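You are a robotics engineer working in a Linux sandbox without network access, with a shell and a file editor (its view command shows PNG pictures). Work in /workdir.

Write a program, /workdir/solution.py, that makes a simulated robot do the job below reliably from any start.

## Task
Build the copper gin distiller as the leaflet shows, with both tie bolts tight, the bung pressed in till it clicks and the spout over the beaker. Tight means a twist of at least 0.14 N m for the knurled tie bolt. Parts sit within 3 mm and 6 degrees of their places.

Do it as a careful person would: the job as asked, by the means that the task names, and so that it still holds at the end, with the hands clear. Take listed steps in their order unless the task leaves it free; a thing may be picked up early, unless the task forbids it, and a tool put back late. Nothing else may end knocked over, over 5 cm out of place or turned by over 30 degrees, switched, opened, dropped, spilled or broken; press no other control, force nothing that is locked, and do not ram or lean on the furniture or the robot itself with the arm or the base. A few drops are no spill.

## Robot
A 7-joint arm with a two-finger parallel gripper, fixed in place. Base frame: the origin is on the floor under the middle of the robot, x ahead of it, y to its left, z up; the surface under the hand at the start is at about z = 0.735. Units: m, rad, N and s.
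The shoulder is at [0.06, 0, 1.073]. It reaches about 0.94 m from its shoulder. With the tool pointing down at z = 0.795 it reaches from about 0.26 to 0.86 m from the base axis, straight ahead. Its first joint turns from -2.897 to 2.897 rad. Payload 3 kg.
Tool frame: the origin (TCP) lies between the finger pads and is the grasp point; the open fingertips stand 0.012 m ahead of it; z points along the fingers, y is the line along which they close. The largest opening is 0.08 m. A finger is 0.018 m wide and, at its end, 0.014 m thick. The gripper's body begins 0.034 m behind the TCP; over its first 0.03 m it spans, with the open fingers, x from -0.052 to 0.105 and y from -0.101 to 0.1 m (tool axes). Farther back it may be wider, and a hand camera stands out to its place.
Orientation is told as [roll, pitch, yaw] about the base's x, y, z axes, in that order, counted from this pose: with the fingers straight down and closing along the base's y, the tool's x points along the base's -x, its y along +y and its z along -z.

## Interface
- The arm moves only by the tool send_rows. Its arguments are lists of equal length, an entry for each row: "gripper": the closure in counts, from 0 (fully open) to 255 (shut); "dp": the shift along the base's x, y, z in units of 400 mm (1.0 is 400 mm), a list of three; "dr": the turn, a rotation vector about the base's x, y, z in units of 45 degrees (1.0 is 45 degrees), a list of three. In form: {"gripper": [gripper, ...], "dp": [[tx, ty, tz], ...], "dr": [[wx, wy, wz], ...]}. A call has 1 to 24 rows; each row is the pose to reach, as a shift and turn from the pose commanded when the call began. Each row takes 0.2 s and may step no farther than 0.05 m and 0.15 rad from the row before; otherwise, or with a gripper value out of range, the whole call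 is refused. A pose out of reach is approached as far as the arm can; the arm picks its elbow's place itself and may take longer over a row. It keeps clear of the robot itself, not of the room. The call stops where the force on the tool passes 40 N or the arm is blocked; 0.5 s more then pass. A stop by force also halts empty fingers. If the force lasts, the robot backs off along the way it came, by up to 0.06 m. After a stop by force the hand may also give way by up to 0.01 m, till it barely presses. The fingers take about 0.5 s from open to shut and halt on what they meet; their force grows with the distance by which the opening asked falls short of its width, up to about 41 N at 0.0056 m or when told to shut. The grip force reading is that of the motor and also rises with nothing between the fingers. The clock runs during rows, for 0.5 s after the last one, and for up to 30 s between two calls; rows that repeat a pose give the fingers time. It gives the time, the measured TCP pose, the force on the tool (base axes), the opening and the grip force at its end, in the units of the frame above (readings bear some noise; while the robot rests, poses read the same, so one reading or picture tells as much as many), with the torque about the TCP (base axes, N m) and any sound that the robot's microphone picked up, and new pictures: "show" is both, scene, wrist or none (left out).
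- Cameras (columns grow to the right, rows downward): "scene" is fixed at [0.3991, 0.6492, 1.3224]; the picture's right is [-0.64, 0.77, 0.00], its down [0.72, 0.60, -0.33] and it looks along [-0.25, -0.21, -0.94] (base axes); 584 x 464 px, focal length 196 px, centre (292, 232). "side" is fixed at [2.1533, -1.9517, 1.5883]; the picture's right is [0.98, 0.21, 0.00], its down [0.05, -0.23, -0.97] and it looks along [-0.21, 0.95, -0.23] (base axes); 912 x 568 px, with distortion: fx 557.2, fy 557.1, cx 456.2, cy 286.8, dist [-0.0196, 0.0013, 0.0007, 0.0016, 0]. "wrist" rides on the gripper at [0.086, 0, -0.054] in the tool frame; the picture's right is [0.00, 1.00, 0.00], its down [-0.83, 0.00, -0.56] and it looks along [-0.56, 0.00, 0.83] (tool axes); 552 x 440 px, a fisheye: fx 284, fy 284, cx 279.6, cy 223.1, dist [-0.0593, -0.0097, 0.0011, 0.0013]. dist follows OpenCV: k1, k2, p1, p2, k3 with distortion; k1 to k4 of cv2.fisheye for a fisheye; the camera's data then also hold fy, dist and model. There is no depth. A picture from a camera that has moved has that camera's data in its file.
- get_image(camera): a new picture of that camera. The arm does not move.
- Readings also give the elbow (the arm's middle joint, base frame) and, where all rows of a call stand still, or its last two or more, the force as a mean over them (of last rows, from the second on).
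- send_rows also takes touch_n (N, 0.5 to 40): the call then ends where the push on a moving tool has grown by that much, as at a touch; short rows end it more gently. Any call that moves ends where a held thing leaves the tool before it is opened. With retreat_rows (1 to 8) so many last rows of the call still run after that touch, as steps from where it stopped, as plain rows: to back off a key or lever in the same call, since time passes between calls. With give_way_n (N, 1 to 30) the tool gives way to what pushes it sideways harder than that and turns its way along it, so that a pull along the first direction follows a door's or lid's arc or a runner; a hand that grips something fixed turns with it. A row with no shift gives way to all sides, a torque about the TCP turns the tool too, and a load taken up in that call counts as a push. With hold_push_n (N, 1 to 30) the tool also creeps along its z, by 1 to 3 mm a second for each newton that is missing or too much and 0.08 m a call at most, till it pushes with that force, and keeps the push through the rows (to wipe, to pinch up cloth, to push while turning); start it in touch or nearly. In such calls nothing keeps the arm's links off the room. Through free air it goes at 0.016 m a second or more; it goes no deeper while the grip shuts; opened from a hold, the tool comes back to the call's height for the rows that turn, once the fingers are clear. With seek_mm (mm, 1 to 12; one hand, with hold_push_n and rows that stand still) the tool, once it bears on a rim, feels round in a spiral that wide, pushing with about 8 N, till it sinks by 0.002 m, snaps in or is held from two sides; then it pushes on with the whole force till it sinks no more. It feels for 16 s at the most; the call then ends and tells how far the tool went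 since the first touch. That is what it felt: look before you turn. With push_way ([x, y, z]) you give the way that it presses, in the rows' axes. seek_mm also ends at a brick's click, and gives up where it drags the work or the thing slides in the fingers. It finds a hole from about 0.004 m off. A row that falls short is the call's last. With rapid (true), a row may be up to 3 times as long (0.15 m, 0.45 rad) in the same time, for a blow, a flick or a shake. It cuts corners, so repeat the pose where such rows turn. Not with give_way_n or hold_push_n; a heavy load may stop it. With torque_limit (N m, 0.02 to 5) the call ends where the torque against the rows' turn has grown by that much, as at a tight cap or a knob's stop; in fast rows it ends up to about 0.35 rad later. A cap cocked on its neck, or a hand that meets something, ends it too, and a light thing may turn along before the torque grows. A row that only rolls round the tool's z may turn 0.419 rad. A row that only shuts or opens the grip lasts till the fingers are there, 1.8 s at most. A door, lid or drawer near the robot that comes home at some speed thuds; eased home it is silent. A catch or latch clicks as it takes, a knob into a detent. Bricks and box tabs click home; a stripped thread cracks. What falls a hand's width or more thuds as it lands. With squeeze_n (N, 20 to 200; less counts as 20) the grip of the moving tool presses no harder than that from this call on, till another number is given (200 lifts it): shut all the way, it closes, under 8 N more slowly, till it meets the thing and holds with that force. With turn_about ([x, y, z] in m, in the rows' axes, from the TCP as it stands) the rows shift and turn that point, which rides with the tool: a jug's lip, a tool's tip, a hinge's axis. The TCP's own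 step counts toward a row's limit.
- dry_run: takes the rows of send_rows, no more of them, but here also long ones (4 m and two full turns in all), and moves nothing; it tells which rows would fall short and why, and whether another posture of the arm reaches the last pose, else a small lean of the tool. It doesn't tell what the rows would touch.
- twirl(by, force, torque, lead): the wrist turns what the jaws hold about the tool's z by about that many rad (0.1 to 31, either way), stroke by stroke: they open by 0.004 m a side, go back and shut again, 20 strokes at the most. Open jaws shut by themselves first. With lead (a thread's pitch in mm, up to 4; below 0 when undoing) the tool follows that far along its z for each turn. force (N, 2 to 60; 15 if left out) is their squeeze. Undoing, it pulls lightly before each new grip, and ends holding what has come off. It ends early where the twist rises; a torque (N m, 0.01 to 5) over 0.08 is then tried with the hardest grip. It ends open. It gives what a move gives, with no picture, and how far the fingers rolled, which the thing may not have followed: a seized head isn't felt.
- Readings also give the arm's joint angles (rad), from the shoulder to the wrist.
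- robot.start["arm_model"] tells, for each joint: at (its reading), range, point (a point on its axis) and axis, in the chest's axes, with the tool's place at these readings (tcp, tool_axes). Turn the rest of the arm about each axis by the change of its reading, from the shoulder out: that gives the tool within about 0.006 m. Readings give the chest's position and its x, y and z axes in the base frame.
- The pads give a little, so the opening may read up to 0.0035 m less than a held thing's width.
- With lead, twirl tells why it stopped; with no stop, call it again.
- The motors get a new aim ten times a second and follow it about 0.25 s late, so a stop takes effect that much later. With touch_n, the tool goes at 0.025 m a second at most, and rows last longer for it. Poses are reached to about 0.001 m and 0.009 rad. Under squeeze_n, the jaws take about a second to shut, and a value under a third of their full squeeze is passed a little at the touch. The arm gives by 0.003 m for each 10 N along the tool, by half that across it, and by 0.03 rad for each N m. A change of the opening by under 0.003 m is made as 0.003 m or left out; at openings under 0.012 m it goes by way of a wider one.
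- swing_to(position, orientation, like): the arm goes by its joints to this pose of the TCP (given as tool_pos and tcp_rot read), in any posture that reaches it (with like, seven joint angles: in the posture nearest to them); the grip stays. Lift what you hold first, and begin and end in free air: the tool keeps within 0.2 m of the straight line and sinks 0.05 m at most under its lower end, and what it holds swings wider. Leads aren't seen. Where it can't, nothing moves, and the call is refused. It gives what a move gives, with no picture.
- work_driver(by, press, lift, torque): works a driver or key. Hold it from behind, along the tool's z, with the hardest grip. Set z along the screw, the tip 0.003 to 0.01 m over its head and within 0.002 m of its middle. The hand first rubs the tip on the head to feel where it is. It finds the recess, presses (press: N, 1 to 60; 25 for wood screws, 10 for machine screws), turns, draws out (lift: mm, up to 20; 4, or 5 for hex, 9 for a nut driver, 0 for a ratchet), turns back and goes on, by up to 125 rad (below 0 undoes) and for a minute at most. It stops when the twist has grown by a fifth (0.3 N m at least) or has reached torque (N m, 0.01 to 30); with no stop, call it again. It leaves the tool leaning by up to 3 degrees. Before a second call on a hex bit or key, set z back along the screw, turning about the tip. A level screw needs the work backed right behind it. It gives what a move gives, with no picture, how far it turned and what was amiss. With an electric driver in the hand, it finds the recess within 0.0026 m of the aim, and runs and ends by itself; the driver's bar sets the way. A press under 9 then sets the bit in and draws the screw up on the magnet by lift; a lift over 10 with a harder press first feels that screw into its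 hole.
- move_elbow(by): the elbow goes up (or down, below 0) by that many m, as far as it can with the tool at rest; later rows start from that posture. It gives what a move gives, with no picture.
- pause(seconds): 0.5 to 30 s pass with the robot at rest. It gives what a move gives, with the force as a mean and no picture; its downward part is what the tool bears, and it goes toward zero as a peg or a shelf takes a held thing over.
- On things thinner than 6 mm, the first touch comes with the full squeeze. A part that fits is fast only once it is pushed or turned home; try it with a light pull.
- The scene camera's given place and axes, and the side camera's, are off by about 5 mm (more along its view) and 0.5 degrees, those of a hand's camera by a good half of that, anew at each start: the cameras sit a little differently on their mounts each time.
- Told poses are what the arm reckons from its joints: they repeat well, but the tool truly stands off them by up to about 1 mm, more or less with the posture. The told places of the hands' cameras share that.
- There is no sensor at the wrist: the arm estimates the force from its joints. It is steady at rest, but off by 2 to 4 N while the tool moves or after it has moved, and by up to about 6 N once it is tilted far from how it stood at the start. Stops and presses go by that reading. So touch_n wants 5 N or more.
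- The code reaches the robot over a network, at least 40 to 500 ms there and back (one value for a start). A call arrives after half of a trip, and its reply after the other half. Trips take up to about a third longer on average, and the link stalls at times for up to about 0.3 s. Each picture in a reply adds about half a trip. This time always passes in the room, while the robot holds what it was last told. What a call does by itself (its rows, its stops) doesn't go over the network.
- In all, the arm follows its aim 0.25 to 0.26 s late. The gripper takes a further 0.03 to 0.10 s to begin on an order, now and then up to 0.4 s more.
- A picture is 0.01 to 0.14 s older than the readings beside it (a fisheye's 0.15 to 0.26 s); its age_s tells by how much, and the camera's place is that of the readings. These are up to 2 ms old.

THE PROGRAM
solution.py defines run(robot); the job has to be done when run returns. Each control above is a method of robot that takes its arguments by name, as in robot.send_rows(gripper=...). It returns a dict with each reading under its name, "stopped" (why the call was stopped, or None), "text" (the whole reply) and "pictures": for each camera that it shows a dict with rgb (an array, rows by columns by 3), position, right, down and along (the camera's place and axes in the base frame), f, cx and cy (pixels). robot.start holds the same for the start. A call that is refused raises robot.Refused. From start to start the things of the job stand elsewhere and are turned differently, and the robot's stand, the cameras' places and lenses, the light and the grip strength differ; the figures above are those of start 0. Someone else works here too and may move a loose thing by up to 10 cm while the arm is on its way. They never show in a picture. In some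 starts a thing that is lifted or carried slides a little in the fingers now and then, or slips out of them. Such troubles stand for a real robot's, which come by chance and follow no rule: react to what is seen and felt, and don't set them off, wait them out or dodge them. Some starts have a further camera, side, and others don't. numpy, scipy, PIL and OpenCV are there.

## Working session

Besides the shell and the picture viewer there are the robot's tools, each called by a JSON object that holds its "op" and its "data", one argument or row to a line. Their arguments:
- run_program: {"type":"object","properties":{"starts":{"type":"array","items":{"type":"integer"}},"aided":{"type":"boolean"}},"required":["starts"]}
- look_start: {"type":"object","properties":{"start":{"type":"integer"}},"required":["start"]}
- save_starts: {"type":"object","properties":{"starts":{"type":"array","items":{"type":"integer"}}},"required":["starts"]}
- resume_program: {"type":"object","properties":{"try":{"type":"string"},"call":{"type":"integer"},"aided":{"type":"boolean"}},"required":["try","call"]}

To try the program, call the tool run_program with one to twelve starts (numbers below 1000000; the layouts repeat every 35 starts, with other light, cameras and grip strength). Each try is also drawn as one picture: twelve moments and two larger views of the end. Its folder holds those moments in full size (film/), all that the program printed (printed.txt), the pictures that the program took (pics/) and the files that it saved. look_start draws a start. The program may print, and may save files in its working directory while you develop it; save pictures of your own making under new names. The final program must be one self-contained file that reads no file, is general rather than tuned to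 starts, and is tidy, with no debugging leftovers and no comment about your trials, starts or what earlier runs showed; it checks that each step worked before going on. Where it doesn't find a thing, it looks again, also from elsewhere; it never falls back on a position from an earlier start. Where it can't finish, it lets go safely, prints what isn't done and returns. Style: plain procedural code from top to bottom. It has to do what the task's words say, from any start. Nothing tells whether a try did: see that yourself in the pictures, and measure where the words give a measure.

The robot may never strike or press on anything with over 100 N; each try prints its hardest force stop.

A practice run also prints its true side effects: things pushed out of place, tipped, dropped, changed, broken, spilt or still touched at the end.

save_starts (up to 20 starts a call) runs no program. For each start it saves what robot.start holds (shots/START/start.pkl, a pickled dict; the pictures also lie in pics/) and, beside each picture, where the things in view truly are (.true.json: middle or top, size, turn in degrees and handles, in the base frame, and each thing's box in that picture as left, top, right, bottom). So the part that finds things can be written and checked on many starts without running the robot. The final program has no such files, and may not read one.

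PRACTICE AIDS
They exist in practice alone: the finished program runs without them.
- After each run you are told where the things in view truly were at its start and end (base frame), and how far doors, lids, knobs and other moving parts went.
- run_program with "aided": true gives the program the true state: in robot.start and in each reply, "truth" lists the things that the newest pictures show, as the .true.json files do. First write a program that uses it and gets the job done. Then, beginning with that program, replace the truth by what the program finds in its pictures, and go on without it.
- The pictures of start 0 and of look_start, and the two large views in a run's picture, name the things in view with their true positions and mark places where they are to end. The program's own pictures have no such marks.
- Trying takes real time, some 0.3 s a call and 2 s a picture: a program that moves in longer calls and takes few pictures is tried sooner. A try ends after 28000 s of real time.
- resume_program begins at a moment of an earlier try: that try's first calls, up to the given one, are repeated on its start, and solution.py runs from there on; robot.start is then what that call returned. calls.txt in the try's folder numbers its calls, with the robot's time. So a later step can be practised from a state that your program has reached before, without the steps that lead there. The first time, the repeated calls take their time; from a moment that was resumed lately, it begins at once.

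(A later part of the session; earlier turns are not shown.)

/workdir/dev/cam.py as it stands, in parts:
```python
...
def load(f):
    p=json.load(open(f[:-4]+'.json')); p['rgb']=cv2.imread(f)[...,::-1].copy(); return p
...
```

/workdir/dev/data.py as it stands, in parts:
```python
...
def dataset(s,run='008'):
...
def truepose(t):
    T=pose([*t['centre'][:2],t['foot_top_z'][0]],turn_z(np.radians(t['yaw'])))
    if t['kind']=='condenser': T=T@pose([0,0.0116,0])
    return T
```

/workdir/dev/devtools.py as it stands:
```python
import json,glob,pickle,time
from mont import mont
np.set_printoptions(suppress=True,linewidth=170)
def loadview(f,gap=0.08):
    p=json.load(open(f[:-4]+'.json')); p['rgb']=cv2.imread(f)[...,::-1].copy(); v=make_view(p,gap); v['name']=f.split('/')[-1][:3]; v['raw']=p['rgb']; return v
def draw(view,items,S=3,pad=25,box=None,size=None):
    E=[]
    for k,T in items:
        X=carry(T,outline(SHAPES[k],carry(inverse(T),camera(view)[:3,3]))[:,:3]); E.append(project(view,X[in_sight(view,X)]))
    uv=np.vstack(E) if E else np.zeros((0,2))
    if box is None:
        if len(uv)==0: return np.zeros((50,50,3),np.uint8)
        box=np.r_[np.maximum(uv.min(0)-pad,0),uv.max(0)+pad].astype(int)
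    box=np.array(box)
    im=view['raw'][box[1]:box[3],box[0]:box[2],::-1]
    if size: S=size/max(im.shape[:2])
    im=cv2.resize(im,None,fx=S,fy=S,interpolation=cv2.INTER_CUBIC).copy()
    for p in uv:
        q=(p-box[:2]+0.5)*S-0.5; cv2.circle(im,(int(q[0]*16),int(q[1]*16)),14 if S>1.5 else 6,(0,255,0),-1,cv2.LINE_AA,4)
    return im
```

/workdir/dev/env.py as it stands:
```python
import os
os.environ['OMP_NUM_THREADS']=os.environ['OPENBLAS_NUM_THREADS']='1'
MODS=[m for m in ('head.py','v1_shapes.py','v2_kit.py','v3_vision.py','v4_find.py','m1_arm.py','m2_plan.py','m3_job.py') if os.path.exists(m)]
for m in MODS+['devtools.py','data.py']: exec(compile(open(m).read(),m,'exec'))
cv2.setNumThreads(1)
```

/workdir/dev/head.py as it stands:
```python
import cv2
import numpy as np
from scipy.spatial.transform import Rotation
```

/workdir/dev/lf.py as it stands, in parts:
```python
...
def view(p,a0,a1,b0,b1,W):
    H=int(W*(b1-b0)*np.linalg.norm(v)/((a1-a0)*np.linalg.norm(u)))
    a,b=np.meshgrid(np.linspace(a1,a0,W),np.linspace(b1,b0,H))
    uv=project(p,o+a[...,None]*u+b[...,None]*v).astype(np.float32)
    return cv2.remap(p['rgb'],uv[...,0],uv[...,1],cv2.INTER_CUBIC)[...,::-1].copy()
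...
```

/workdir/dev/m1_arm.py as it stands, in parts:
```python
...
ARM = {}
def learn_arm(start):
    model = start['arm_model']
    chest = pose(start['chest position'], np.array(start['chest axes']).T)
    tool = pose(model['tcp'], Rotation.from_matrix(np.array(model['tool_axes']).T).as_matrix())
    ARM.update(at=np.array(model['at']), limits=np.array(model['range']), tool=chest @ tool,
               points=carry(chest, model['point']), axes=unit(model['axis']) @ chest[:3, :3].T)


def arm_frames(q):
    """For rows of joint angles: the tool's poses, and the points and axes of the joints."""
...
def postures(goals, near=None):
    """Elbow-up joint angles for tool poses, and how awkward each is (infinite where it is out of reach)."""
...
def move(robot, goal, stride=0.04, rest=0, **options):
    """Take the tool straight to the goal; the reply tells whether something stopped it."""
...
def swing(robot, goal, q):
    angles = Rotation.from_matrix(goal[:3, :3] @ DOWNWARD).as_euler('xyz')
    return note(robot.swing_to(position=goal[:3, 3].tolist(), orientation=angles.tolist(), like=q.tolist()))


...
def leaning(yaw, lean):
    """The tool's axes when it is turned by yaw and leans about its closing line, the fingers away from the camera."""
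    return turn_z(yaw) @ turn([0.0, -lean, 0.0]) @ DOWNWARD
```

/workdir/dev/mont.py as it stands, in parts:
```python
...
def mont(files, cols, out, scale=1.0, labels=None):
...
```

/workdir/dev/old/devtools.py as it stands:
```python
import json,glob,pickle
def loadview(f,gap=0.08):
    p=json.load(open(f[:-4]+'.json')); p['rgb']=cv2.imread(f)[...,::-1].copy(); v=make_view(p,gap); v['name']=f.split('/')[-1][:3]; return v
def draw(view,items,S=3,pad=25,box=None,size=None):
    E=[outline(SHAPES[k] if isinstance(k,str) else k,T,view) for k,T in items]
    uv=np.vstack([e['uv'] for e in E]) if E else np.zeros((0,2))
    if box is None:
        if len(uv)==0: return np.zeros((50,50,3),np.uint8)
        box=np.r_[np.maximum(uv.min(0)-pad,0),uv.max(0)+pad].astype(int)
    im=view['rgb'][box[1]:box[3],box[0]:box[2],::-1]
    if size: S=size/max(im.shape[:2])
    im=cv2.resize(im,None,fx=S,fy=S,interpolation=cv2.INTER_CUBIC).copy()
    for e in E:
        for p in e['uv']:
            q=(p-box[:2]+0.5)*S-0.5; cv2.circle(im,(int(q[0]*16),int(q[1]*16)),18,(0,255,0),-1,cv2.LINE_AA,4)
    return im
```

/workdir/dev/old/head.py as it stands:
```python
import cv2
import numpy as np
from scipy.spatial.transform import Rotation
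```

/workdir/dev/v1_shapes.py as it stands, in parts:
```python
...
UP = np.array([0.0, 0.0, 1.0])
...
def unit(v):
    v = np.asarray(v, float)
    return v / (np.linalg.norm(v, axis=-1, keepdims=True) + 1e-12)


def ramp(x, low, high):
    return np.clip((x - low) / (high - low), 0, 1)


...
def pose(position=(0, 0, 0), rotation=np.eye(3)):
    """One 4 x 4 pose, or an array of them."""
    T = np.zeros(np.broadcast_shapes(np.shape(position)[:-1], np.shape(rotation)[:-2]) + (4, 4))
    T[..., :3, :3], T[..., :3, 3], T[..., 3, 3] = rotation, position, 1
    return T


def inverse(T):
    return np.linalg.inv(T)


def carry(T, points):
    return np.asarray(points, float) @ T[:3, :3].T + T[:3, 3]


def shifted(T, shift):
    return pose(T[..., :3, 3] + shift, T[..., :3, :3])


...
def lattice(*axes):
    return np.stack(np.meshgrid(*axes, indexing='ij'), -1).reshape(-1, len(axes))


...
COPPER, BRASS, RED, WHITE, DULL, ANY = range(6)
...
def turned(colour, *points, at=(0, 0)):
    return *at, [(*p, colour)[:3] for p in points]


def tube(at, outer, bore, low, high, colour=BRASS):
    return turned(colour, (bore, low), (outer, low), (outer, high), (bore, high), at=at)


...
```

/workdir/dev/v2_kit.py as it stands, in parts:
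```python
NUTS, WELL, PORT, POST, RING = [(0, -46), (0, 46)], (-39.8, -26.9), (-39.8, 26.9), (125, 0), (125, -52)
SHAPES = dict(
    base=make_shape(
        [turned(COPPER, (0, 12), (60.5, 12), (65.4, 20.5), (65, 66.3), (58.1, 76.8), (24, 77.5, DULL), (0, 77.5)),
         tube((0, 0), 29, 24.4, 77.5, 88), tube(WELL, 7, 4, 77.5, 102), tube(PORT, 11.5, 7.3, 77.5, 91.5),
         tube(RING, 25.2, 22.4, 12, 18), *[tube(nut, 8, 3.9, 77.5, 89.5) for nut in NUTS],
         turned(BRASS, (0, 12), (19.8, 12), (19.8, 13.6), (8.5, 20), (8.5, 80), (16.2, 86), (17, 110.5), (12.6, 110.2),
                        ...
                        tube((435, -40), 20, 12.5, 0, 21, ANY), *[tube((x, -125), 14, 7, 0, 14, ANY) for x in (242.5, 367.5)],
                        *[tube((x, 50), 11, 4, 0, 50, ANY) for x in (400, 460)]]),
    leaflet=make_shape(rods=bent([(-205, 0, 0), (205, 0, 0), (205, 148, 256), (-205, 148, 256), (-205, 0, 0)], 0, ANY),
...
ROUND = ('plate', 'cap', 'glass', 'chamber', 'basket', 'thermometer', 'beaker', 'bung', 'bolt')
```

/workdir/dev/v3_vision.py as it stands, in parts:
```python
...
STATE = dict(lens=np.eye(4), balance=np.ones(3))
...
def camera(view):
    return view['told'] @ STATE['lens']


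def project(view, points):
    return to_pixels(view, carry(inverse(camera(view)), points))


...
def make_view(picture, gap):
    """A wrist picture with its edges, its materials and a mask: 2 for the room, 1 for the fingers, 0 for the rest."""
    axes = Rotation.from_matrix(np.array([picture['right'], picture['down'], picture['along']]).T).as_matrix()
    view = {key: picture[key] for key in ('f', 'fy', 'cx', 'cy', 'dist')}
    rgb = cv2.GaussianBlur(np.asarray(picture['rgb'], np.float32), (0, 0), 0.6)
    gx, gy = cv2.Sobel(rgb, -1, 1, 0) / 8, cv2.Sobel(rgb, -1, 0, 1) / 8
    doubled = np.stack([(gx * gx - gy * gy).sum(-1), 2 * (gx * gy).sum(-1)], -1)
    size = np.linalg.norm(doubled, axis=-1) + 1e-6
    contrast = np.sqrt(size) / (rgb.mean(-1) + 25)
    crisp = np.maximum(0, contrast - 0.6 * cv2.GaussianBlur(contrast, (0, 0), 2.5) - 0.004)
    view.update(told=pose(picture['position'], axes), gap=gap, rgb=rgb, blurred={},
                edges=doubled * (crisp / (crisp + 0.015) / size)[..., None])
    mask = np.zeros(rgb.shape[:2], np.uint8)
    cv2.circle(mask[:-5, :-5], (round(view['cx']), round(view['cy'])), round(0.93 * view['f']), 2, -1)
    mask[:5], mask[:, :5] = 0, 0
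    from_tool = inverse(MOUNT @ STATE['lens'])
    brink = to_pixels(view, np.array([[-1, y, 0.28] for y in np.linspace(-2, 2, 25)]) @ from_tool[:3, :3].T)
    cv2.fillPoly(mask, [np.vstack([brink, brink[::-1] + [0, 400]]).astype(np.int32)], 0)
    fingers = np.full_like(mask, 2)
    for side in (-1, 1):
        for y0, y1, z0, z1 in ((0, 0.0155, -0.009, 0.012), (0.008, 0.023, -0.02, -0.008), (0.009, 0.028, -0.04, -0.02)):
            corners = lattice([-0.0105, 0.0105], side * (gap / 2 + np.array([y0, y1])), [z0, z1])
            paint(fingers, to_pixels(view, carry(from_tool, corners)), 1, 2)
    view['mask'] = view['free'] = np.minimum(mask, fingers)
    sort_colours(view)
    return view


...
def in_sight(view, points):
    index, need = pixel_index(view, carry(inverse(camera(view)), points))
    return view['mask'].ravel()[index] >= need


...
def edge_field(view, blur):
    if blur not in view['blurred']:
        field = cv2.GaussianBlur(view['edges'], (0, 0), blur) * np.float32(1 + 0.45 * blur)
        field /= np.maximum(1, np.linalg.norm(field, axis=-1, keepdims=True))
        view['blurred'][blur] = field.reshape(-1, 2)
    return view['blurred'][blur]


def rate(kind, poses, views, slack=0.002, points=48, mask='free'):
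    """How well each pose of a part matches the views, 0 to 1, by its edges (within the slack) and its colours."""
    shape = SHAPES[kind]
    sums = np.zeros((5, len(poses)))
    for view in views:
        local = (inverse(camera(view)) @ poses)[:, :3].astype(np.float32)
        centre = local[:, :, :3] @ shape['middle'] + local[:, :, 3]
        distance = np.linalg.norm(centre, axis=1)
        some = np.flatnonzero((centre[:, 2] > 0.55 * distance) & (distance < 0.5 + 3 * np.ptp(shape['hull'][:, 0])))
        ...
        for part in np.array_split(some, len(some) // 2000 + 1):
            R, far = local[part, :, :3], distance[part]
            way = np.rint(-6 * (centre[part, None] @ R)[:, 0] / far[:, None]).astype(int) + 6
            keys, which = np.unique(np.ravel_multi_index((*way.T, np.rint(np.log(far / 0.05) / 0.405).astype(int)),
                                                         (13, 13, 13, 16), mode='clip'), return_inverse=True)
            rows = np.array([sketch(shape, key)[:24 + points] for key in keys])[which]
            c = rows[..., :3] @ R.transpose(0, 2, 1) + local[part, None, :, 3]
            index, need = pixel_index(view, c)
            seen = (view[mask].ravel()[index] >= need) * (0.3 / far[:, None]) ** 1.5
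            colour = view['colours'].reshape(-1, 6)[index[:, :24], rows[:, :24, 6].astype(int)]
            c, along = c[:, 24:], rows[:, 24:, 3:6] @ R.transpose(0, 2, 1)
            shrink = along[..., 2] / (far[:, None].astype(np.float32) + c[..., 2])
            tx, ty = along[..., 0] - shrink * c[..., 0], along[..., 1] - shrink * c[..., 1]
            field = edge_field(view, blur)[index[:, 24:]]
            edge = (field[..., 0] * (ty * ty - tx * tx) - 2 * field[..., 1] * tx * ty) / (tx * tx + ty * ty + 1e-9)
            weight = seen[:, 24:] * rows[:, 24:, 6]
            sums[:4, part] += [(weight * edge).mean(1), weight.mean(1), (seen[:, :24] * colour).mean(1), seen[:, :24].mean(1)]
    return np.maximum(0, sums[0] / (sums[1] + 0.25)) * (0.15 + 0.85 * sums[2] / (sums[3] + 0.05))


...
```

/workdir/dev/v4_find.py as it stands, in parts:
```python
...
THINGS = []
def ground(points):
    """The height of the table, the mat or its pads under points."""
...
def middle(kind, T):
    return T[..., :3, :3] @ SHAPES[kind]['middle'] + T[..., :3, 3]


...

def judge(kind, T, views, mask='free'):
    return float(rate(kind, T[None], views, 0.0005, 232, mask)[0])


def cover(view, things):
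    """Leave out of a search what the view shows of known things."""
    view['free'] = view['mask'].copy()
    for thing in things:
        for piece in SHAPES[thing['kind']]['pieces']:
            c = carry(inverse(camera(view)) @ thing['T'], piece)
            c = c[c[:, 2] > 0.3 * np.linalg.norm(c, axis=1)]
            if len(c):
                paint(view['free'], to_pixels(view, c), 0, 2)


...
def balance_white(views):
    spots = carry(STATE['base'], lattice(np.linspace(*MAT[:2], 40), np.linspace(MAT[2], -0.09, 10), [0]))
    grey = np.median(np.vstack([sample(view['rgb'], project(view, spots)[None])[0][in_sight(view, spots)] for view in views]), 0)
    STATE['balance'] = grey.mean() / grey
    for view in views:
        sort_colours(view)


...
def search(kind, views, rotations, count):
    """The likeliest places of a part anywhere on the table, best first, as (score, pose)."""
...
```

```bash
cd /workdir/dev; cat > tmp.py <<'E'
exec(open('env.py').read())
ims=[];lab=[]
for s in (4,5,11,3):
    d=dataset(s); L,B,r=pickle.load(open(f'cal_{s}.pkl','rb')); STATE.update(lens=L,base=B,balance=np.ones(3))
    V=d['calib']+d['survey']; K=pickle.load(open(f'cand_{s}.pkl','rb'))
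    for kind in ('basket','beaker','thermometer'):
        t=[t for t in d['truth'] if t['kind']==kind][0]; T=truepose(t); U=[k['T'] for k in K if k['kind']==kind][0]
        vs=sorted([v for v in V if in_sight(v,T[None,:3,3])[0]],key=lambda v:np.linalg.norm(camera(v)[:3,3]-T[:3,3]))[:2]
        for v in vs:
            c=project(v,middle(kind,T)[None])[0]
            ims.append(draw(v,[],box=np.r_[np.maximum(c-45,0),c+45].astype(int),S=3)); lab.append(f'{s} {kind} {np.linalg.norm(U[:3,3]-T[:3,3])*1000:.0f}')
mont(ims,6,'m1.png',labels=lab)
E
python tmp.py
```

```text
(no output)
```

View /workdir/dev/m1.png

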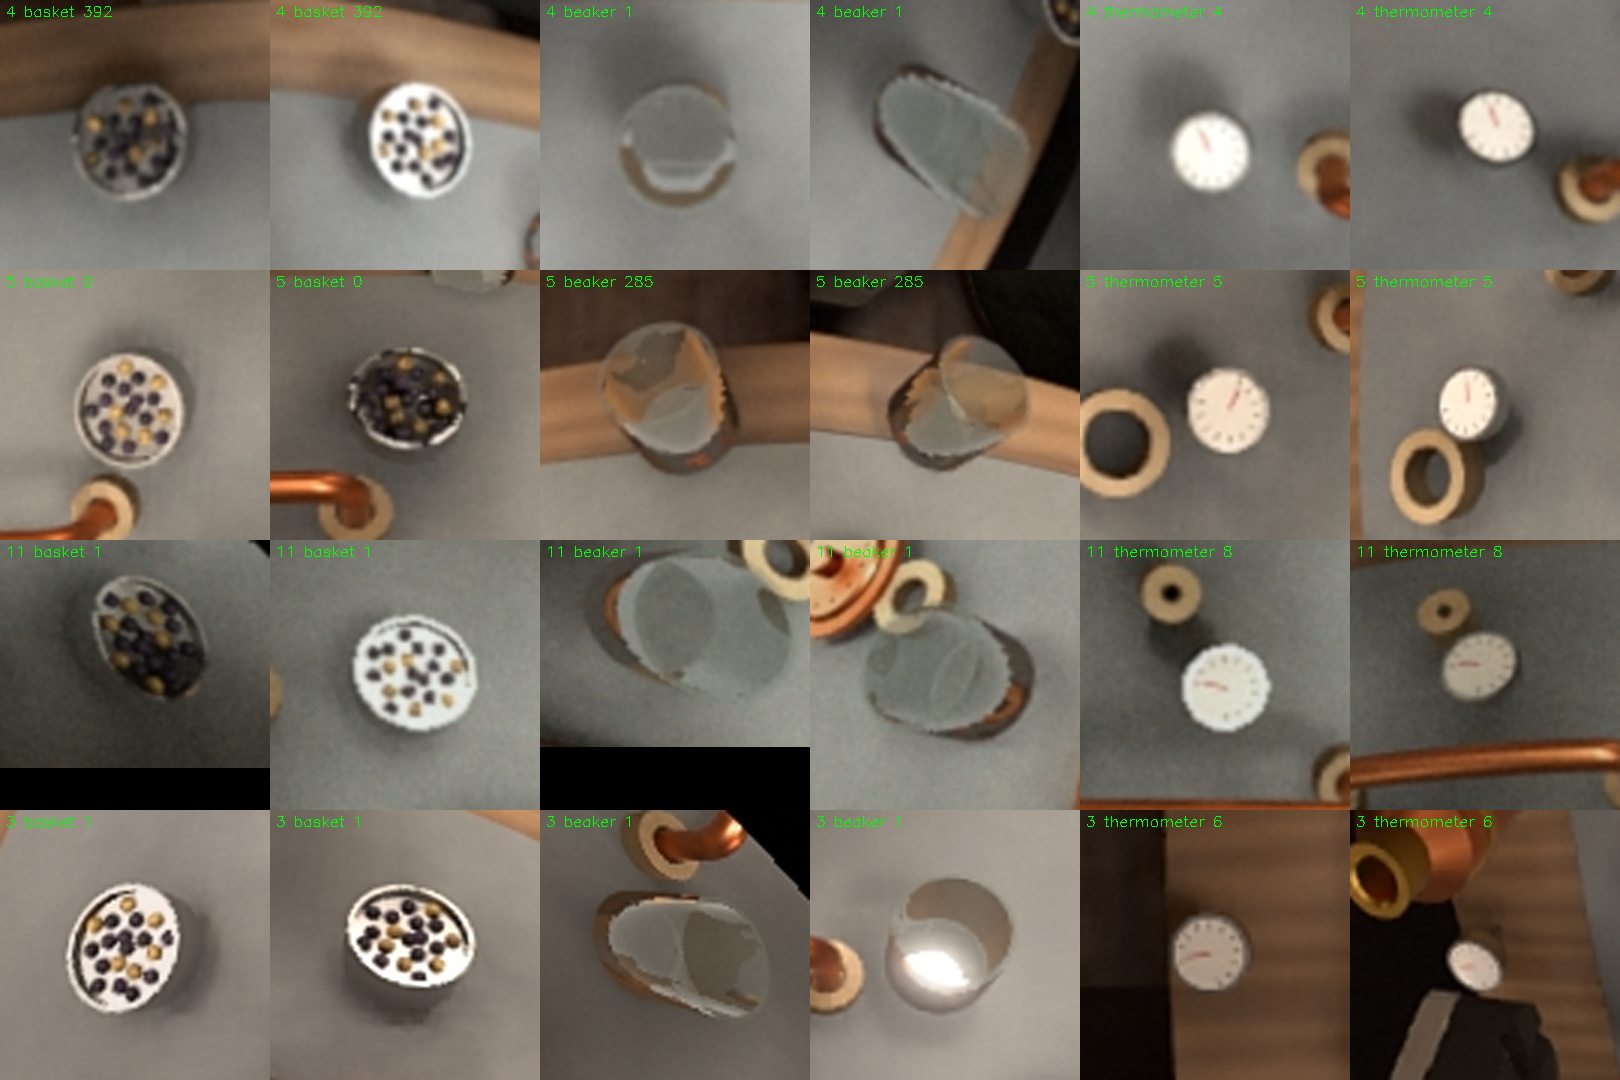

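```bash
cd /workdir/dev; cat > tmp.py <<'E'
exec(open('env.py').read())
import sys
ims=[];lab=[]
for s in map(int,sys.argv[2:]):
    d=dataset(s); L,B,r=pickle.load(open(f'cal_{s}.pkl','rb')); STATE.update(lens=L,base=B,balance=np.ones(3))
    V=d['calib']+d['survey']; balance_white(V); K=pickle.load(open(f'cand_{s}.pkl','rb'))
    for kind in ('thermometer','basket','beaker'):
        known=[k for k in K if k['kind'] not in ('thermometer','basket','beaker')]+[dict(kind=t['kind'],T=truepose(t)) for t in d['truth'] if t['kind'] in ('thermometer','basket','beaker')]
        for v in V: cover(v,known)
        for sc,T in search(kind,V,B[None,:3,:3],3)[:2]:
            vs=sorted([v for v in V if in_sight(v,T[None,:3,3])[0]],key=lambda v:np.linalg.norm(camera(v)[:3,3]-T[:3,3]))[:1]
            for v in vs:
                c=project(v,middle(kind,T)[None])[0]
                ims.append(draw(v,[(kind,T)],box=np.r_[np.maximum(c-45,0),c+45].astype(int),S=2.6)); lab.append(f'{s} {kind[:5]} {sc:.2f} {(carry(inverse(B),T[:3,3])*1000).round().astype(int)}')
mont(ims,6,sys.argv[1],labels=lab)
E
python tmp.py m1.png 0 3 4 5 11
```

```text
(no output)
```

View /workdir/dev/m1.png

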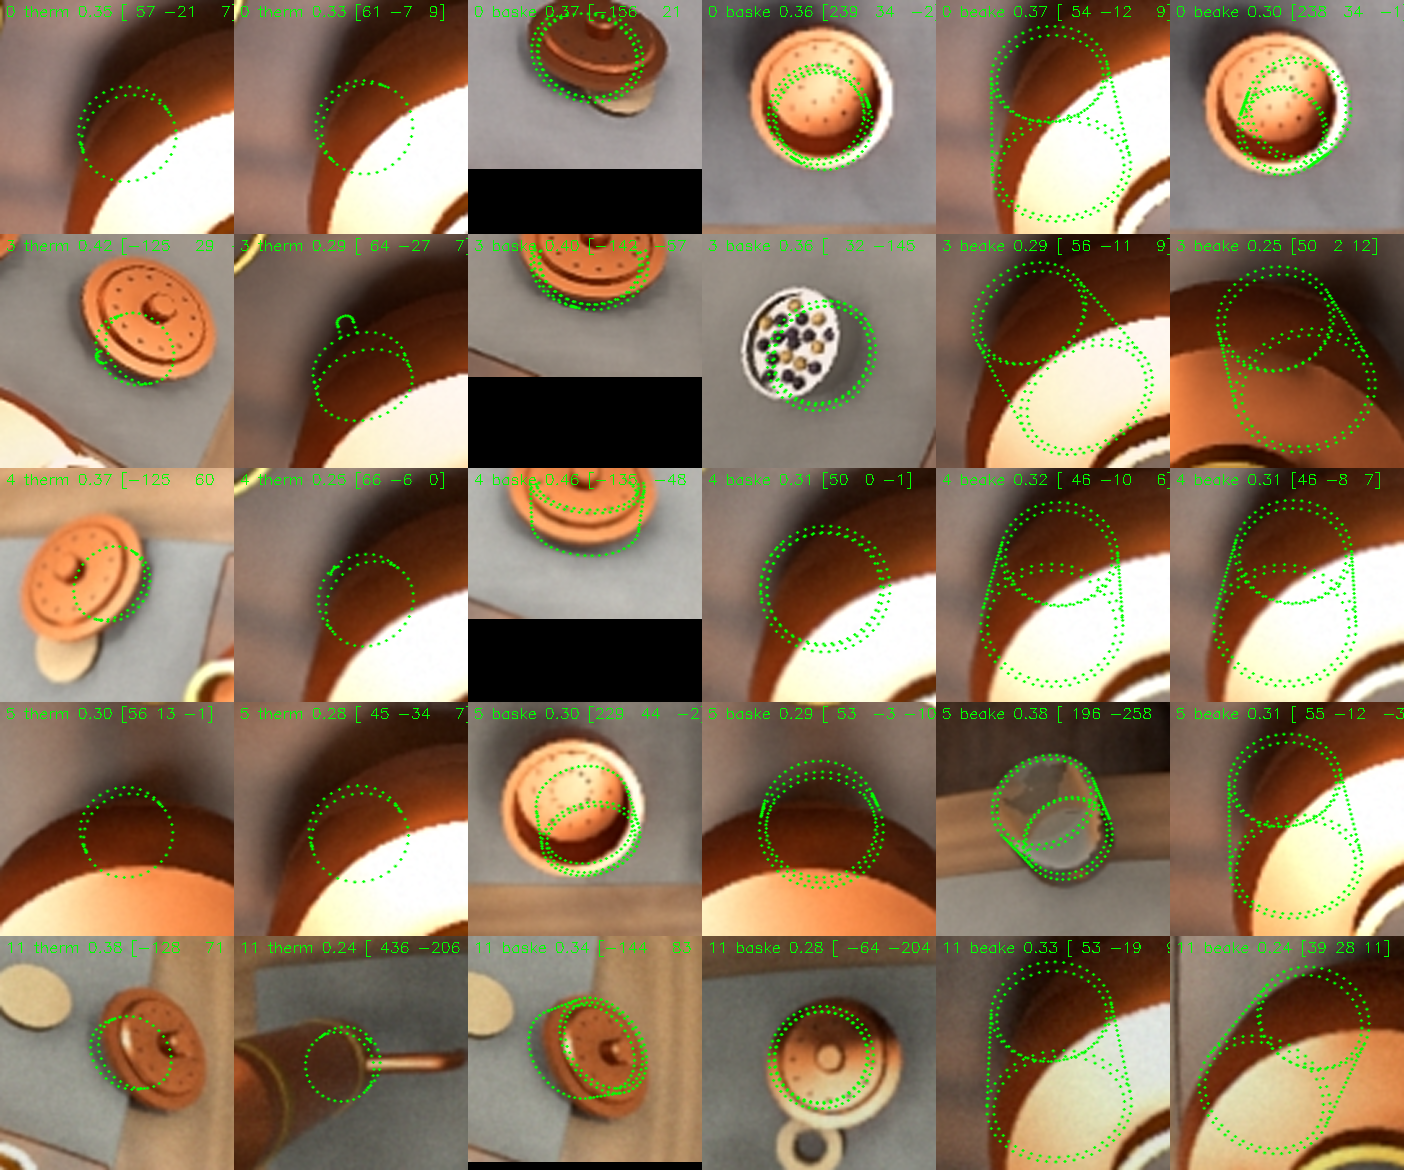

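```bash
cd /workdir/dev; python - <<'E'
s=open('v3_vision.py').read()
old=s[s.index("            seen = (view[mask]"):s.index("            colour = view['colours']")]
new="""            seen = (view['mask'].ravel()[index] >= need) * (0.3 / far[:, None]) ** 1.5
            free = view['free'].ravel()[index]
            seen *= 0.4 + 0.6 * free
"""
s=s.replace(old,new)
s=s.replace("def rate(kind, poses, views, slack=0.002, points=48, mask='free'):","def rate(kind, poses, views, slack=0.002, points=48):")
s=s.replace("rows[:, :24, 6].astype(int)]\n","rows[:, :24, 6].astype(int)] * free[:, :24]\n")
s=s.replace("field = edge_field(view, blur)[index[:, 24:]]","field = edge_field(view, blur)[index[:, 24:]] * free[:, 24:, None]")
s=s.replace("view['mask'] = view['free'] = np.minimum(mask, fingers)","view.update(mask=np.minimum(mask, fingers), free=np.ones_like(mask))")
open('v3_vision.py','w').write(s)
s=open('v4_find.py').read()
s=s.replace("def judge(kind, T, views, mask='free'):","def judge(kind, T, views):").replace("0.0005, 232, mask)","0.0005, 232)")
s=s.replace("view['free'] = view['mask'].copy()","view['free'][:] = 1")
open('v4_find.py','w').write(s)
E
python t_search.py 0 1 2 3 4 5 > a.txt & python t_search.py 6 7 8 9 10 11 > b.txt; wait; cat a.txt b.txt
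```

```text
0  cond 48 pipe 43 bolt 39 33/27 head 42/21 cham 55/22 plat 59 53 50 glas 51 50 49 bung 71/12 cap 49 49 40/14 ther 49/22 bask 48/36 beak 43/20
1  cond 52 pipe 39[4] bolt 37 29/5 head 46/23 cham 56/30 plat 62 61 46 glas 50 46 39/11 bung 70/12 cap 32 31 27/18 ther 63[4]/20 bask 55/31 beak 44/21
2  cond 45 pipe 41[6] bolt 41 33/4 head 43/26 cham 57/24 plat 56 51 45 glas 49 47 40/11 bung 77/12 cap 47 46 45/18 ther 59/32 bask 49/34 beak 46/21
3  cond 46 pipe 43[7] bolt 39 38/4 head 46/23 cham 62/26 plat 64 62 54 glas 58 54 40/14 bung 79/11 cap 53 52 49/12 ther 50/22 bask 57/33 beak 40/19
4  cond 42 pipe 36/26[19] bolt 41 36/23 head 41/22 cham 59/25 plat 62 59 50 glas 53 50 32 bung 72/11 cap 42 40 38/14 ther 49/14 bask 44/36 beak 41/20
5  cond 48 pipe 41 bolt 39 39/6 head 42/21 cham 58/25 plat 57 57 52 glas 53 52 31/8 bung 71/12 cap 46 44 44/15 ther 48/22 bask 50/32 beak 36/22
6  cond 43 pipe 36 bolt 40 36/5 head 46/21 cham 58/24 plat 56 54 50 glas 49 46 43/11 bung 74/12 cap 42 42 41/13 ther 50/23 bask 52/33 beak 37/20
7  cond 44 pipe 39 bolt 43 35/3 head 32/22 cham 58/20 plat 63 55 54 glas 53 51 47/10 bung 75/12 cap 44 44 42/15 ther 60/14 bask 51/35 beak 47/23
8  cond 52 pipe 35/23 bolt 39 32/16 head 42/20 cham 62/25 plat 55 51 48 glas 53 49 46/10 bung 77/11 cap 44 41 40/15 ther 52/15 bask 47/33 beak 46/19
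9  cond 49 pipe 42 bolt 40 33/6 head 41/22 cham 59/27 plat 64 61 51 glas 54 50 44/11 bung 75/12 cap 52 50 48/13 ther 51/21 bask 52/30 beak 44/20
10  cond 42 pipe 44 bolt 40 37/3 head 43/22 cham 62/23 plat 61 60 46 glas 56 50 48 bung 75/11 cap 48 42 40/16 ther 47/18 bask 54/36 beak 49/18
11  cond 44 pipe 40 bolt 38 30/4 head 41/18 cham 53[5]/15 plat 56 45 35 glas 53 49 44/8 bung 79/11 cap 41 39 37/6 ther 55/26 bask 49/37 beak 33/22
```

```bash
cd /workdir/dev; cat > m2_plan.py <<'E'


# ---------------------------------------------------------------- keeping clear

HAND = np.array([[(-0.032, -0.104, -0.126), (0.032, 0.104, -0.034)], [(-0.052, -0.025, -0.085), (0.106, 0.025, -0.036)],
                 [(-0.07, -0.07, -0.2), (0.07, 0.07, -0.105)]])
FINGER = np.array([[(-0.01, 0, -0.012), (0.01, 0.0145, 0.012)], [(-0.0105, 0, -0.024), (0.0105, 0.022, -0.008)],
                   [(-0.0105, 0, -0.036), (0.0105, 0.028, -0.02)]])


def thin(points, cell):
    points = points[np.argsort(-points[:, 2])]
    return points[np.unique(np.floor(points / cell).astype(int) @ [1, 2000, 4000000], return_index=True)[1]]


def cloud(things):
    return np.vstack([carry(thing['T'], SHAPES[thing['kind']]['hull']) for thing in things])


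def others(*left_out):
    return [thing for thing in THINGS if not any(thing is other for other in left_out)]


def box_distance(boxes, tools, points):
    """For each tool pose, the distance from boxes in its axes (and their mirror images) to the nearest point."""
    out = np.ones(len(tools))
    for some in np.array_split(np.arange(len(tools)), len(tools) * len(points) // 200000 + 1):
        local = (tools[some, :3, :3].transpose(0, 2, 1) @ (points.T - tools[some, :3, 3:])).astype(np.float32)
        local[:, 1] = np.abs(local[:, 1])
        for low, high in boxes[..., None].astype(np.float32):
            beyond = np.maximum(np.maximum(low - local, local - high), 0)
            out[some] = np.minimum(out[some], np.sqrt((beyond * beyond).sum(1).min(1, initial=1)))
    return out


def height_over_ground(tools, points):
    points = (tools[:, :3, :3] @ points.T + tools[:, :3, 3:]).transpose(0, 2, 1)
    return (points[..., 2] - ground(points)).min(1)


def corners(boxes):
    points = np.vstack([lattice(*box.T) for box in boxes])
    return np.vstack([points, points * [1, -1, 1]])


def hand_room(tools, opening, points):
    """For tool poses: how far the fingers stay from the points and from the ground, and the hand from both."""
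    fingers, centre = FINGER + [0, opening / 2, 0], tools[:, :3, 3].mean(0)
    far = np.linalg.norm(points - centre, axis=1) - np.linalg.norm(tools[:, :3, 3] - centre, axis=1).max()
    return (box_distance(fingers, tools, thin(points[far < 0.09], 0.003)), height_over_ground(tools, corners(fingers)),
            np.minimum(box_distance(HAND, tools, thin(points[far < 0.22], 0.007)), height_over_ground(tools, corners(HAND))))


def arm_room(q, tree):
    """For rows of joint angles: how far the forearm and the wrist stay from things and from the ground."""
    joints = arm_frames(q)[1]
    balls = np.concatenate([np.linspace(joints[:, 3], joints[:, 5], 7, axis=1), joints[:, 6:]], 1)
    return np.minimum(tree.query(balls)[0], balls[..., 2] - STATE['base'][2, 3]).min(1) - 0.085


def path_room(q, held=None):
    """The least room that arm, hand and a held thing have along rows of joint angles."""
    points, tools = thin(cloud(others(held)), 0.007), arm_frames(q)[0]
    tree = cKDTree(points)
    room = [arm_room(q, tree), *hand_room(tools, STATE['gap'], points)]
    if held:
        load = thin(carry(held['hold'], SHAPES[held['kind']]['hull']), 0.008)
        room += [height_over_ground(tools, load), tree.query((tools[:, :3, :3] @ load.T + tools[:, :3, 3:]).transpose(0, 2, 1))[0]]
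    return min(distances.min() for distances in room)


def perches(T):
    """Poses above T, lowest first, each leaning its way in or out as far as the arm needs, with their joint angles."""
    outward = unit((T[:3, 3] - ARM['points'][0]) * [1, 1, 0])
    rises = np.arange(0, 0.42, 0.03)
    steps = np.multiply.outer(rises, UP + np.outer([0, 0.3, -0.3, 0.7, -0.7], outward))
    goals = shifted(T, steps)
    q, awkward = postures(goals.reshape(-1, 4, 4))
    cost = awkward.reshape(len(rises), -1) + [0, 0.3, 0.3, 0.6, 0.6]
    return [(goals[i, k], q[5 * i + k]) for i, k in enumerate(cost.argmin(1)) if np.isfinite(cost[i, k])]


def travel(robot, goal, held=None):
    """Bring the tool to the goal, as low over the things in between as is safe. False if it did not get there."""
    ups, downs = perches(STATE['tool']), perches(goal)
    routes = [(max(up[0][2, 3], down[0][2, 3]) + 0.4 * (up[0][2, 3] + down[0][2, 3]), up, down) for up in ups for down in downs]
    ends = {id(perch): path_room(perch[1][None], held) > 0.025 for perch in ups + downs}
    routes = sorted([route for route in routes if ends[id(route[1])] and ends[id(route[2])]], key=lambda route: route[0])
    for _, (start, q0), (end, q1) in routes:
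        q0 = postures(start[None], STATE['q'])[0][0]
        q = np.linspace(q0, q1, int(np.abs(q1 - q0).max() / 0.08) + 8)
        if path_room(q[2::3], held) > 0.025 and path_room(q, held) > 0.025:
            break
    else:
        return False
    if np.linalg.norm(start[:3, 3] - STATE['tool'][:3, 3]) > 0.005 and move(robot, start)['stopped']:
        return False
    places = arm_frames(q)[0][:, :3, 3]
    bow = np.linalg.norm(np.cross(places - places[0], unit(places[-1] - places[0])), axis=1).max()
    sag = min(places[0, 2], places[-1, 2]) - places[:, 2].min()
    legs = np.linspace(q0, q1, int(np.sqrt(max(bow / 0.15, sag / 0.035))) + 2)[1:]
    for T, angles in zip([*arm_frames(legs)[0][:-1], end], legs):
        if swing(robot, T, angles)['stopped']:
            return False
    return not move(robot, goal, 0.025, 2)['stopped']


# ---------------------------------------------------------------- choosing a grip

GRIPS = dict(beaker=(42, (34, 43)), thermometer=(30, (23, 26)), bung=(22.8, (13.5,)), plate=(10.5, (15,)),
             cap=(22, (2.5, 5)), glass=(55, (10, 18)), chamber=(58, (20, 28)), basket=(44, (19,)), head=(20.6, (32.5,)),
             bolt=(22, (154.5,)), condenser=(20.6, (161,)), pipe=(11.8, (42,)))
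SIDES, SPARE, STANDOFF = 24, 0.011, 0.07


def width_of(kind):
    return GRIPS[kind][0] / 1000


def backed(tools, distance):
    return shifted(tools, -distance * tools[..., :3, 2])


def grip_on(tips, lean, yaw):
    """The tool in a part's axes: astride its axis, leaning, with the fingertips' lowest corner at the given height."""
    R = leaning(yaw, lean)
    lowest = (lattice([-0.01, 0.01], [0], [-0.009, 0.012]) @ R[2]).min()
    pad = R @ [-0.004 * np.clip(2 * R[2, 0], -1, 1), 0, 0.006]
    return pose([-pad[0], -pad[1], tips - lowest], R)


def strain(tools, clear_of, opening, points):
    """What speaks against tool poses: little room there or on the way in, and an awkward arm."""
    cost = np.zeros(len(tools))
    for share in (0, 0.3, 0.65):
        live = np.flatnonzero(np.isfinite(cost))
        if len(live):
            fingers, tips, hand = hand_room(shifted(tools[live], share * clear_of[live]), opening, points)
            tight = 4 * ramp(fingers, 0.009, 0) ** 2 + 4 * ramp(hand, 0.022, 0) ** 2 + 2 * ramp(tips, 0.002, 0) ** 2
            cost[live] = np.maximum(cost[live], np.where((fingers > 0.0005) & (tips > 0.0005) & (hand > 0.004), tight, np.inf))
    for share in (0, 1):
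        live = np.flatnonzero(np.isfinite(cost))
        if len(live):
            q, awkward = postures(shifted(tools[live], share * clear_of[live]))
            cost[live] += 0.5 * awkward + np.where(arm_room(q, cKDTree(thin(points, 0.01))) > 0.005, 0, np.inf)
    return cost


def choose_grip(thing, seat):
    """The best grip for taking a thing from where it is to its seat, as (cost, tool in the thing's axes)."""
    kind, T = thing['kind'], thing['T']
    ways = [(tips / 1000, lean) for tips in GRIPS[kind][1] for lean in np.radians(np.arange(-60, 61, 10))]
    grips = np.array([[grip_on(tips, lean, yaw) for yaw in np.arange(SIDES) * 2 * np.pi / SIDES] for tips, lean in ways])
    cost = np.array([[1.5 * lean ** 2 + 15 * (tips - ways[0][0])] * SIDES for tips, lean in ways])
    cost[box_distance(HAND, grips.reshape(-1, 4, 4), thin(SHAPES[kind]['hull'], 0.004)).reshape(cost.shape) < 0.006] = np.inf
    if kind == 'pipe':
        cost[:, np.arange(SIDES) % (SIDES // 2) > 0] = np.inf
    points, opening = cloud(others(thing)), width_of(kind) + SPARE
    live = np.isfinite(cost)
    taking, giving = np.full((2, *cost.shape), np.inf)
    picks, places = T @ grips[live], seat @ grips[live]
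    taking[live] = strain(picks, -STANDOFF * picks[:, :3, 2], opening, points)
    giving[live] = strain(places, np.tile(0.05 * UP, (len(places), 1)), opening - 0.003, points)
    turns = range(0, SIDES, 1 if kind in ROUND else SIDES if kind == 'condenser' else SIDES // 2)
    cost += taking + np.min([np.roll(giving, k, 1) for k in turns], 0)
    best = np.unravel_index(cost.argmin(), cost.shape)
    return cost[best], grips[best]
E
sed -i 's/from scipy.spatial.transform import Rotation/from scipy.spatial import cKDTree\nfrom scipy.spatial.transform import Rotation/' head.py
python - <<'E'
s=open('v2_kit.py').read()
s=s.replace("""*[tube((x, 50), 11, 4, 0, 50, ANY) for x in (400, 460)]]),""","""*[tube((x, 50), 11, 4, 0, 50, ANY) for x in (400, 460)],
                        *[turned(ANY, (0, 0), (16, 0), (16, 7), (0, 7), at=(-145, y)) for y in (35, -55, -145)]]),""")
open('v2_kit.py','w').write(s)
E
cat > t_grip.py <<'E'
exec(open('env.py').read())
import sys
SEATS=[('beaker',(125,-52,12)),('thermometer',(*WELL,77)),('bung',(*PORT,79.5))]
for k in range(3): SEATS+=[('plate',(0,0,84+33*k)),('cap',(0,0,97.3+33*k)),('glass',(0,0,93+33*k))]
SEATS+=[('chamber',(0,0,183)),('basket',(0,0,205)),('head',(0,0,219)),('bolt',(0,-46,89)),('bolt',(0,46,89)),('condenser',(125,0,89.2)),('pipe',(62.5,0,250))]
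for s in map(int,sys.argv[1:]):
    learn_arm(pickle.load(open(f'../shots/{s}/start.pkl','rb')))
    L,B,r=pickle.load(open(f'cal_{s}.pkl','rb')); STATE.update(lens=L,base=B)
    THINGS[:]=pickle.load(open(f'cand_{s}.pkl','rb'))+[dict(kind='bin',T=B@pose([-.616,.135,-.009])),dict(kind='box',T=r['box'])]
    line=f'{s} '; t0=time.time()
    for kind,p in SEATS:
        seat=B@pose(np.array(p)/1000)
        opts=[(choose_grip(t,seat),t) for t in THINGS if t['kind']==kind and not t.get('done')]
        (c,G),t=min(opts,key=lambda o:o[0][0])
        line+=f" {kind[:4]} {c:.1f}/{np.degrees(np.arcsin(-G[2,0])):.0f}"
        t['done']=True; t['T']=seat
    print(line,round(time.time()-t0),flush=True)
E
python t_grip.py 0 1 2 3 4 5 > a.txt & python t_grip.py 6 7 8 9 10 11 > b.txt; wait; cat a.txt b.txt
```

```text
0  beak 1.2/-30 ther 0.0/-0 bung 1.0/-10 plat 0.0/-0 cap 0.8/-0 glas 0.0/-0 plat 0.1/-10 cap 0.8/-0 glas 0.0/-0 plat 0.2/-20 cap 0.9/10 glas 0.0/-0 cham 0.0/-0 bask 3.1/10 head 0.1/10 bolt 0.0/-0 bolt 0.0/-0 cond 0.0/-0 pipe 0.1/-0 21
1  beak 0.7/-30 ther 2.8/-40 bung 1.0/-10 plat 0.0/-0 cap 0.8/-0 glas 0.0/-0 plat 0.0/-0 cap 0.8/-0 glas 0.0/-0 plat 0.0/-0 cap 0.8/-0 glas 0.0/-0 cham 0.0/-0 bask 3.1/20 head 0.0/-0 bolt 0.0/-0 bolt 0.0/-0 cond 0.0/-0 pipe 0.0/-0 21
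2  beak 1.0/-30 ther 0.1/-10 bung 0.9/-10 plat 0.0/-0 cap 0.8/-0 glas 0.0/-0 plat 0.0/10 cap 0.8/-0 glas 0.0/-0 plat 0.1/-10 cap 0.8/-0 glas 0.0/10 cham 0.0/-0 bask 3.0/-10 head 0.1/10 bolt 0.0/-0 bolt 0.0/-0 cond 0.0/-0 pipe 0.1/-0 19
3  beak 1.1/-30 ther 0.1/-10 bung 0.9/-10 plat 0.0/-0 cap 0.8/-0 glas 0.0/-0 plat 0.0/-0 cap 0.8/-0 glas 0.0/-0 plat 0.1/-10 cap 0.8/-10 glas 0.2/20 cham 0.0/-0 bask 3.0/10 head 1.3/-30 bolt 0.0/-0 bolt 0.0/-0 cond 0.0/-0 pipe 0.1/-0 19
4  beak 2.8/-30 ther 0.6/10 bung 1.2/-20 plat 0.0/-0 cap 0.8/-0 glas 0.0/-0 plat 0.0/-0 cap 0.8/-0 glas 0.0/-0 plat 0.0/-0 cap 0.8/-0 glas 0.0/10 cham 0.0/-0 bask 4.5/-50 head 0.1/10 bolt 0.0/-0 bolt 0.0/-0 cond 0.0/-0 pipe 0.4/-10 19
5  beak 0.7/-30 ther 0.1/-10 bung 0.9/-10 plat 0.0/-0 cap 0.8/-0 glas 0.0/-0 plat 0.0/-10 cap 0.8/-0 glas 0.0/-0 plat 0.0/10 cap 0.8/-0 glas 0.1/10 cham 0.0/-0 bask 2.8/-10 head 0.3/20 bolt 0.0/-0 bolt 0.0/-0 cond 0.0/-0 pipe 0.0/-0 21
6  beak 1.4/-30 ther 0.2/10 bung 1.0/-10 plat 0.0/-0 cap 0.8/-0 glas 0.0/-0 plat 0.0/-0 cap 0.8/-0 glas 0.0/-0 plat 0.0/-10 cap 0.8/-10 glas 0.0/-0 cham 0.0/-0 bask 3.7/-0 head 1.4/-30 bolt 0.0/-0 bolt 0.0/-0 cond 0.0/-0 pipe 0.0/-0 19
7  beak 1.0/-30 ther 0.0/-0 bung 0.9/10 plat 0.0/-0 cap 0.8/-0 glas 0.0/-0 plat 0.0/10 cap 0.8/-0 glas 0.0/-0 plat 0.2/-0 cap 0.8/-0 glas 0.0/-0 cham 0.0/-0 bask 3.7/-0 head 0.4/20 bolt 0.0/-0 bolt 0.0/-0 cond 0.0/-0 pipe 0.0/-0 19
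8  beak 2.9/-30 ther 0.0/-0 bung 1.2/-20 plat 0.0/-0 cap 0.8/-0 glas 0.0/-0 plat 0.0/-0 cap 0.8/-0 glas 0.0/-0 plat 0.3/-10 cap 0.8/-0 glas 0.0/-0 cham 0.0/-0 bask 3.8/-0 head 0.4/-10 bolt 0.0/-0 bolt 0.0/-0 cond 0.2/-20 pipe 0.4/-10 18
9  beak 2.7/30 ther 0.0/-0 bung 0.9/-10 plat 0.0/-0 cap 0.8/-0 glas 0.0/-0 plat 0.0/-0 cap 0.8/-0 glas 0.0/-0 plat 0.1/10 cap 0.8/-0 glas 0.0/-0 cham 0.0/-0 bask 3.3/10 head 0.5/20 bolt 0.0/-0 bolt 0.0/-0 cond 0.1/10 pipe 0.1/-0 20
10  beak 0.9/-30 ther 0.0/10 bung 0.9/10 plat 0.0/-0 cap 0.8/-0 glas 0.0/-0 plat 0.0/-0 cap 0.8/-0 glas 0.0/-0 plat 0.0/10 cap 1.6/30 glas 0.0/-10 cham 0.0/-0 bask 3.0/-10 head 0.1/10 bolt 0.0/-0 bolt 0.0/-0 cond 0.0/-0 pipe 0.0/-0 19
11  beak 1.0/-30 ther 1.1/-10 bung 1.0/10 plat 0.0/-0 cap 0.8/-0 glas 0.0/-0 plat 0.0/10 cap 0.8/-0 glas 0.0/-0 plat 0.0/10 cap 0.8/-0 glas 0.0/-0 cham 0.5/30 bask 3.2/-10 head 0.1/10 bolt 0.0/-0 bolt 0.0/-0 cond 0.0/-0 pipe 0.0/-0 22
```

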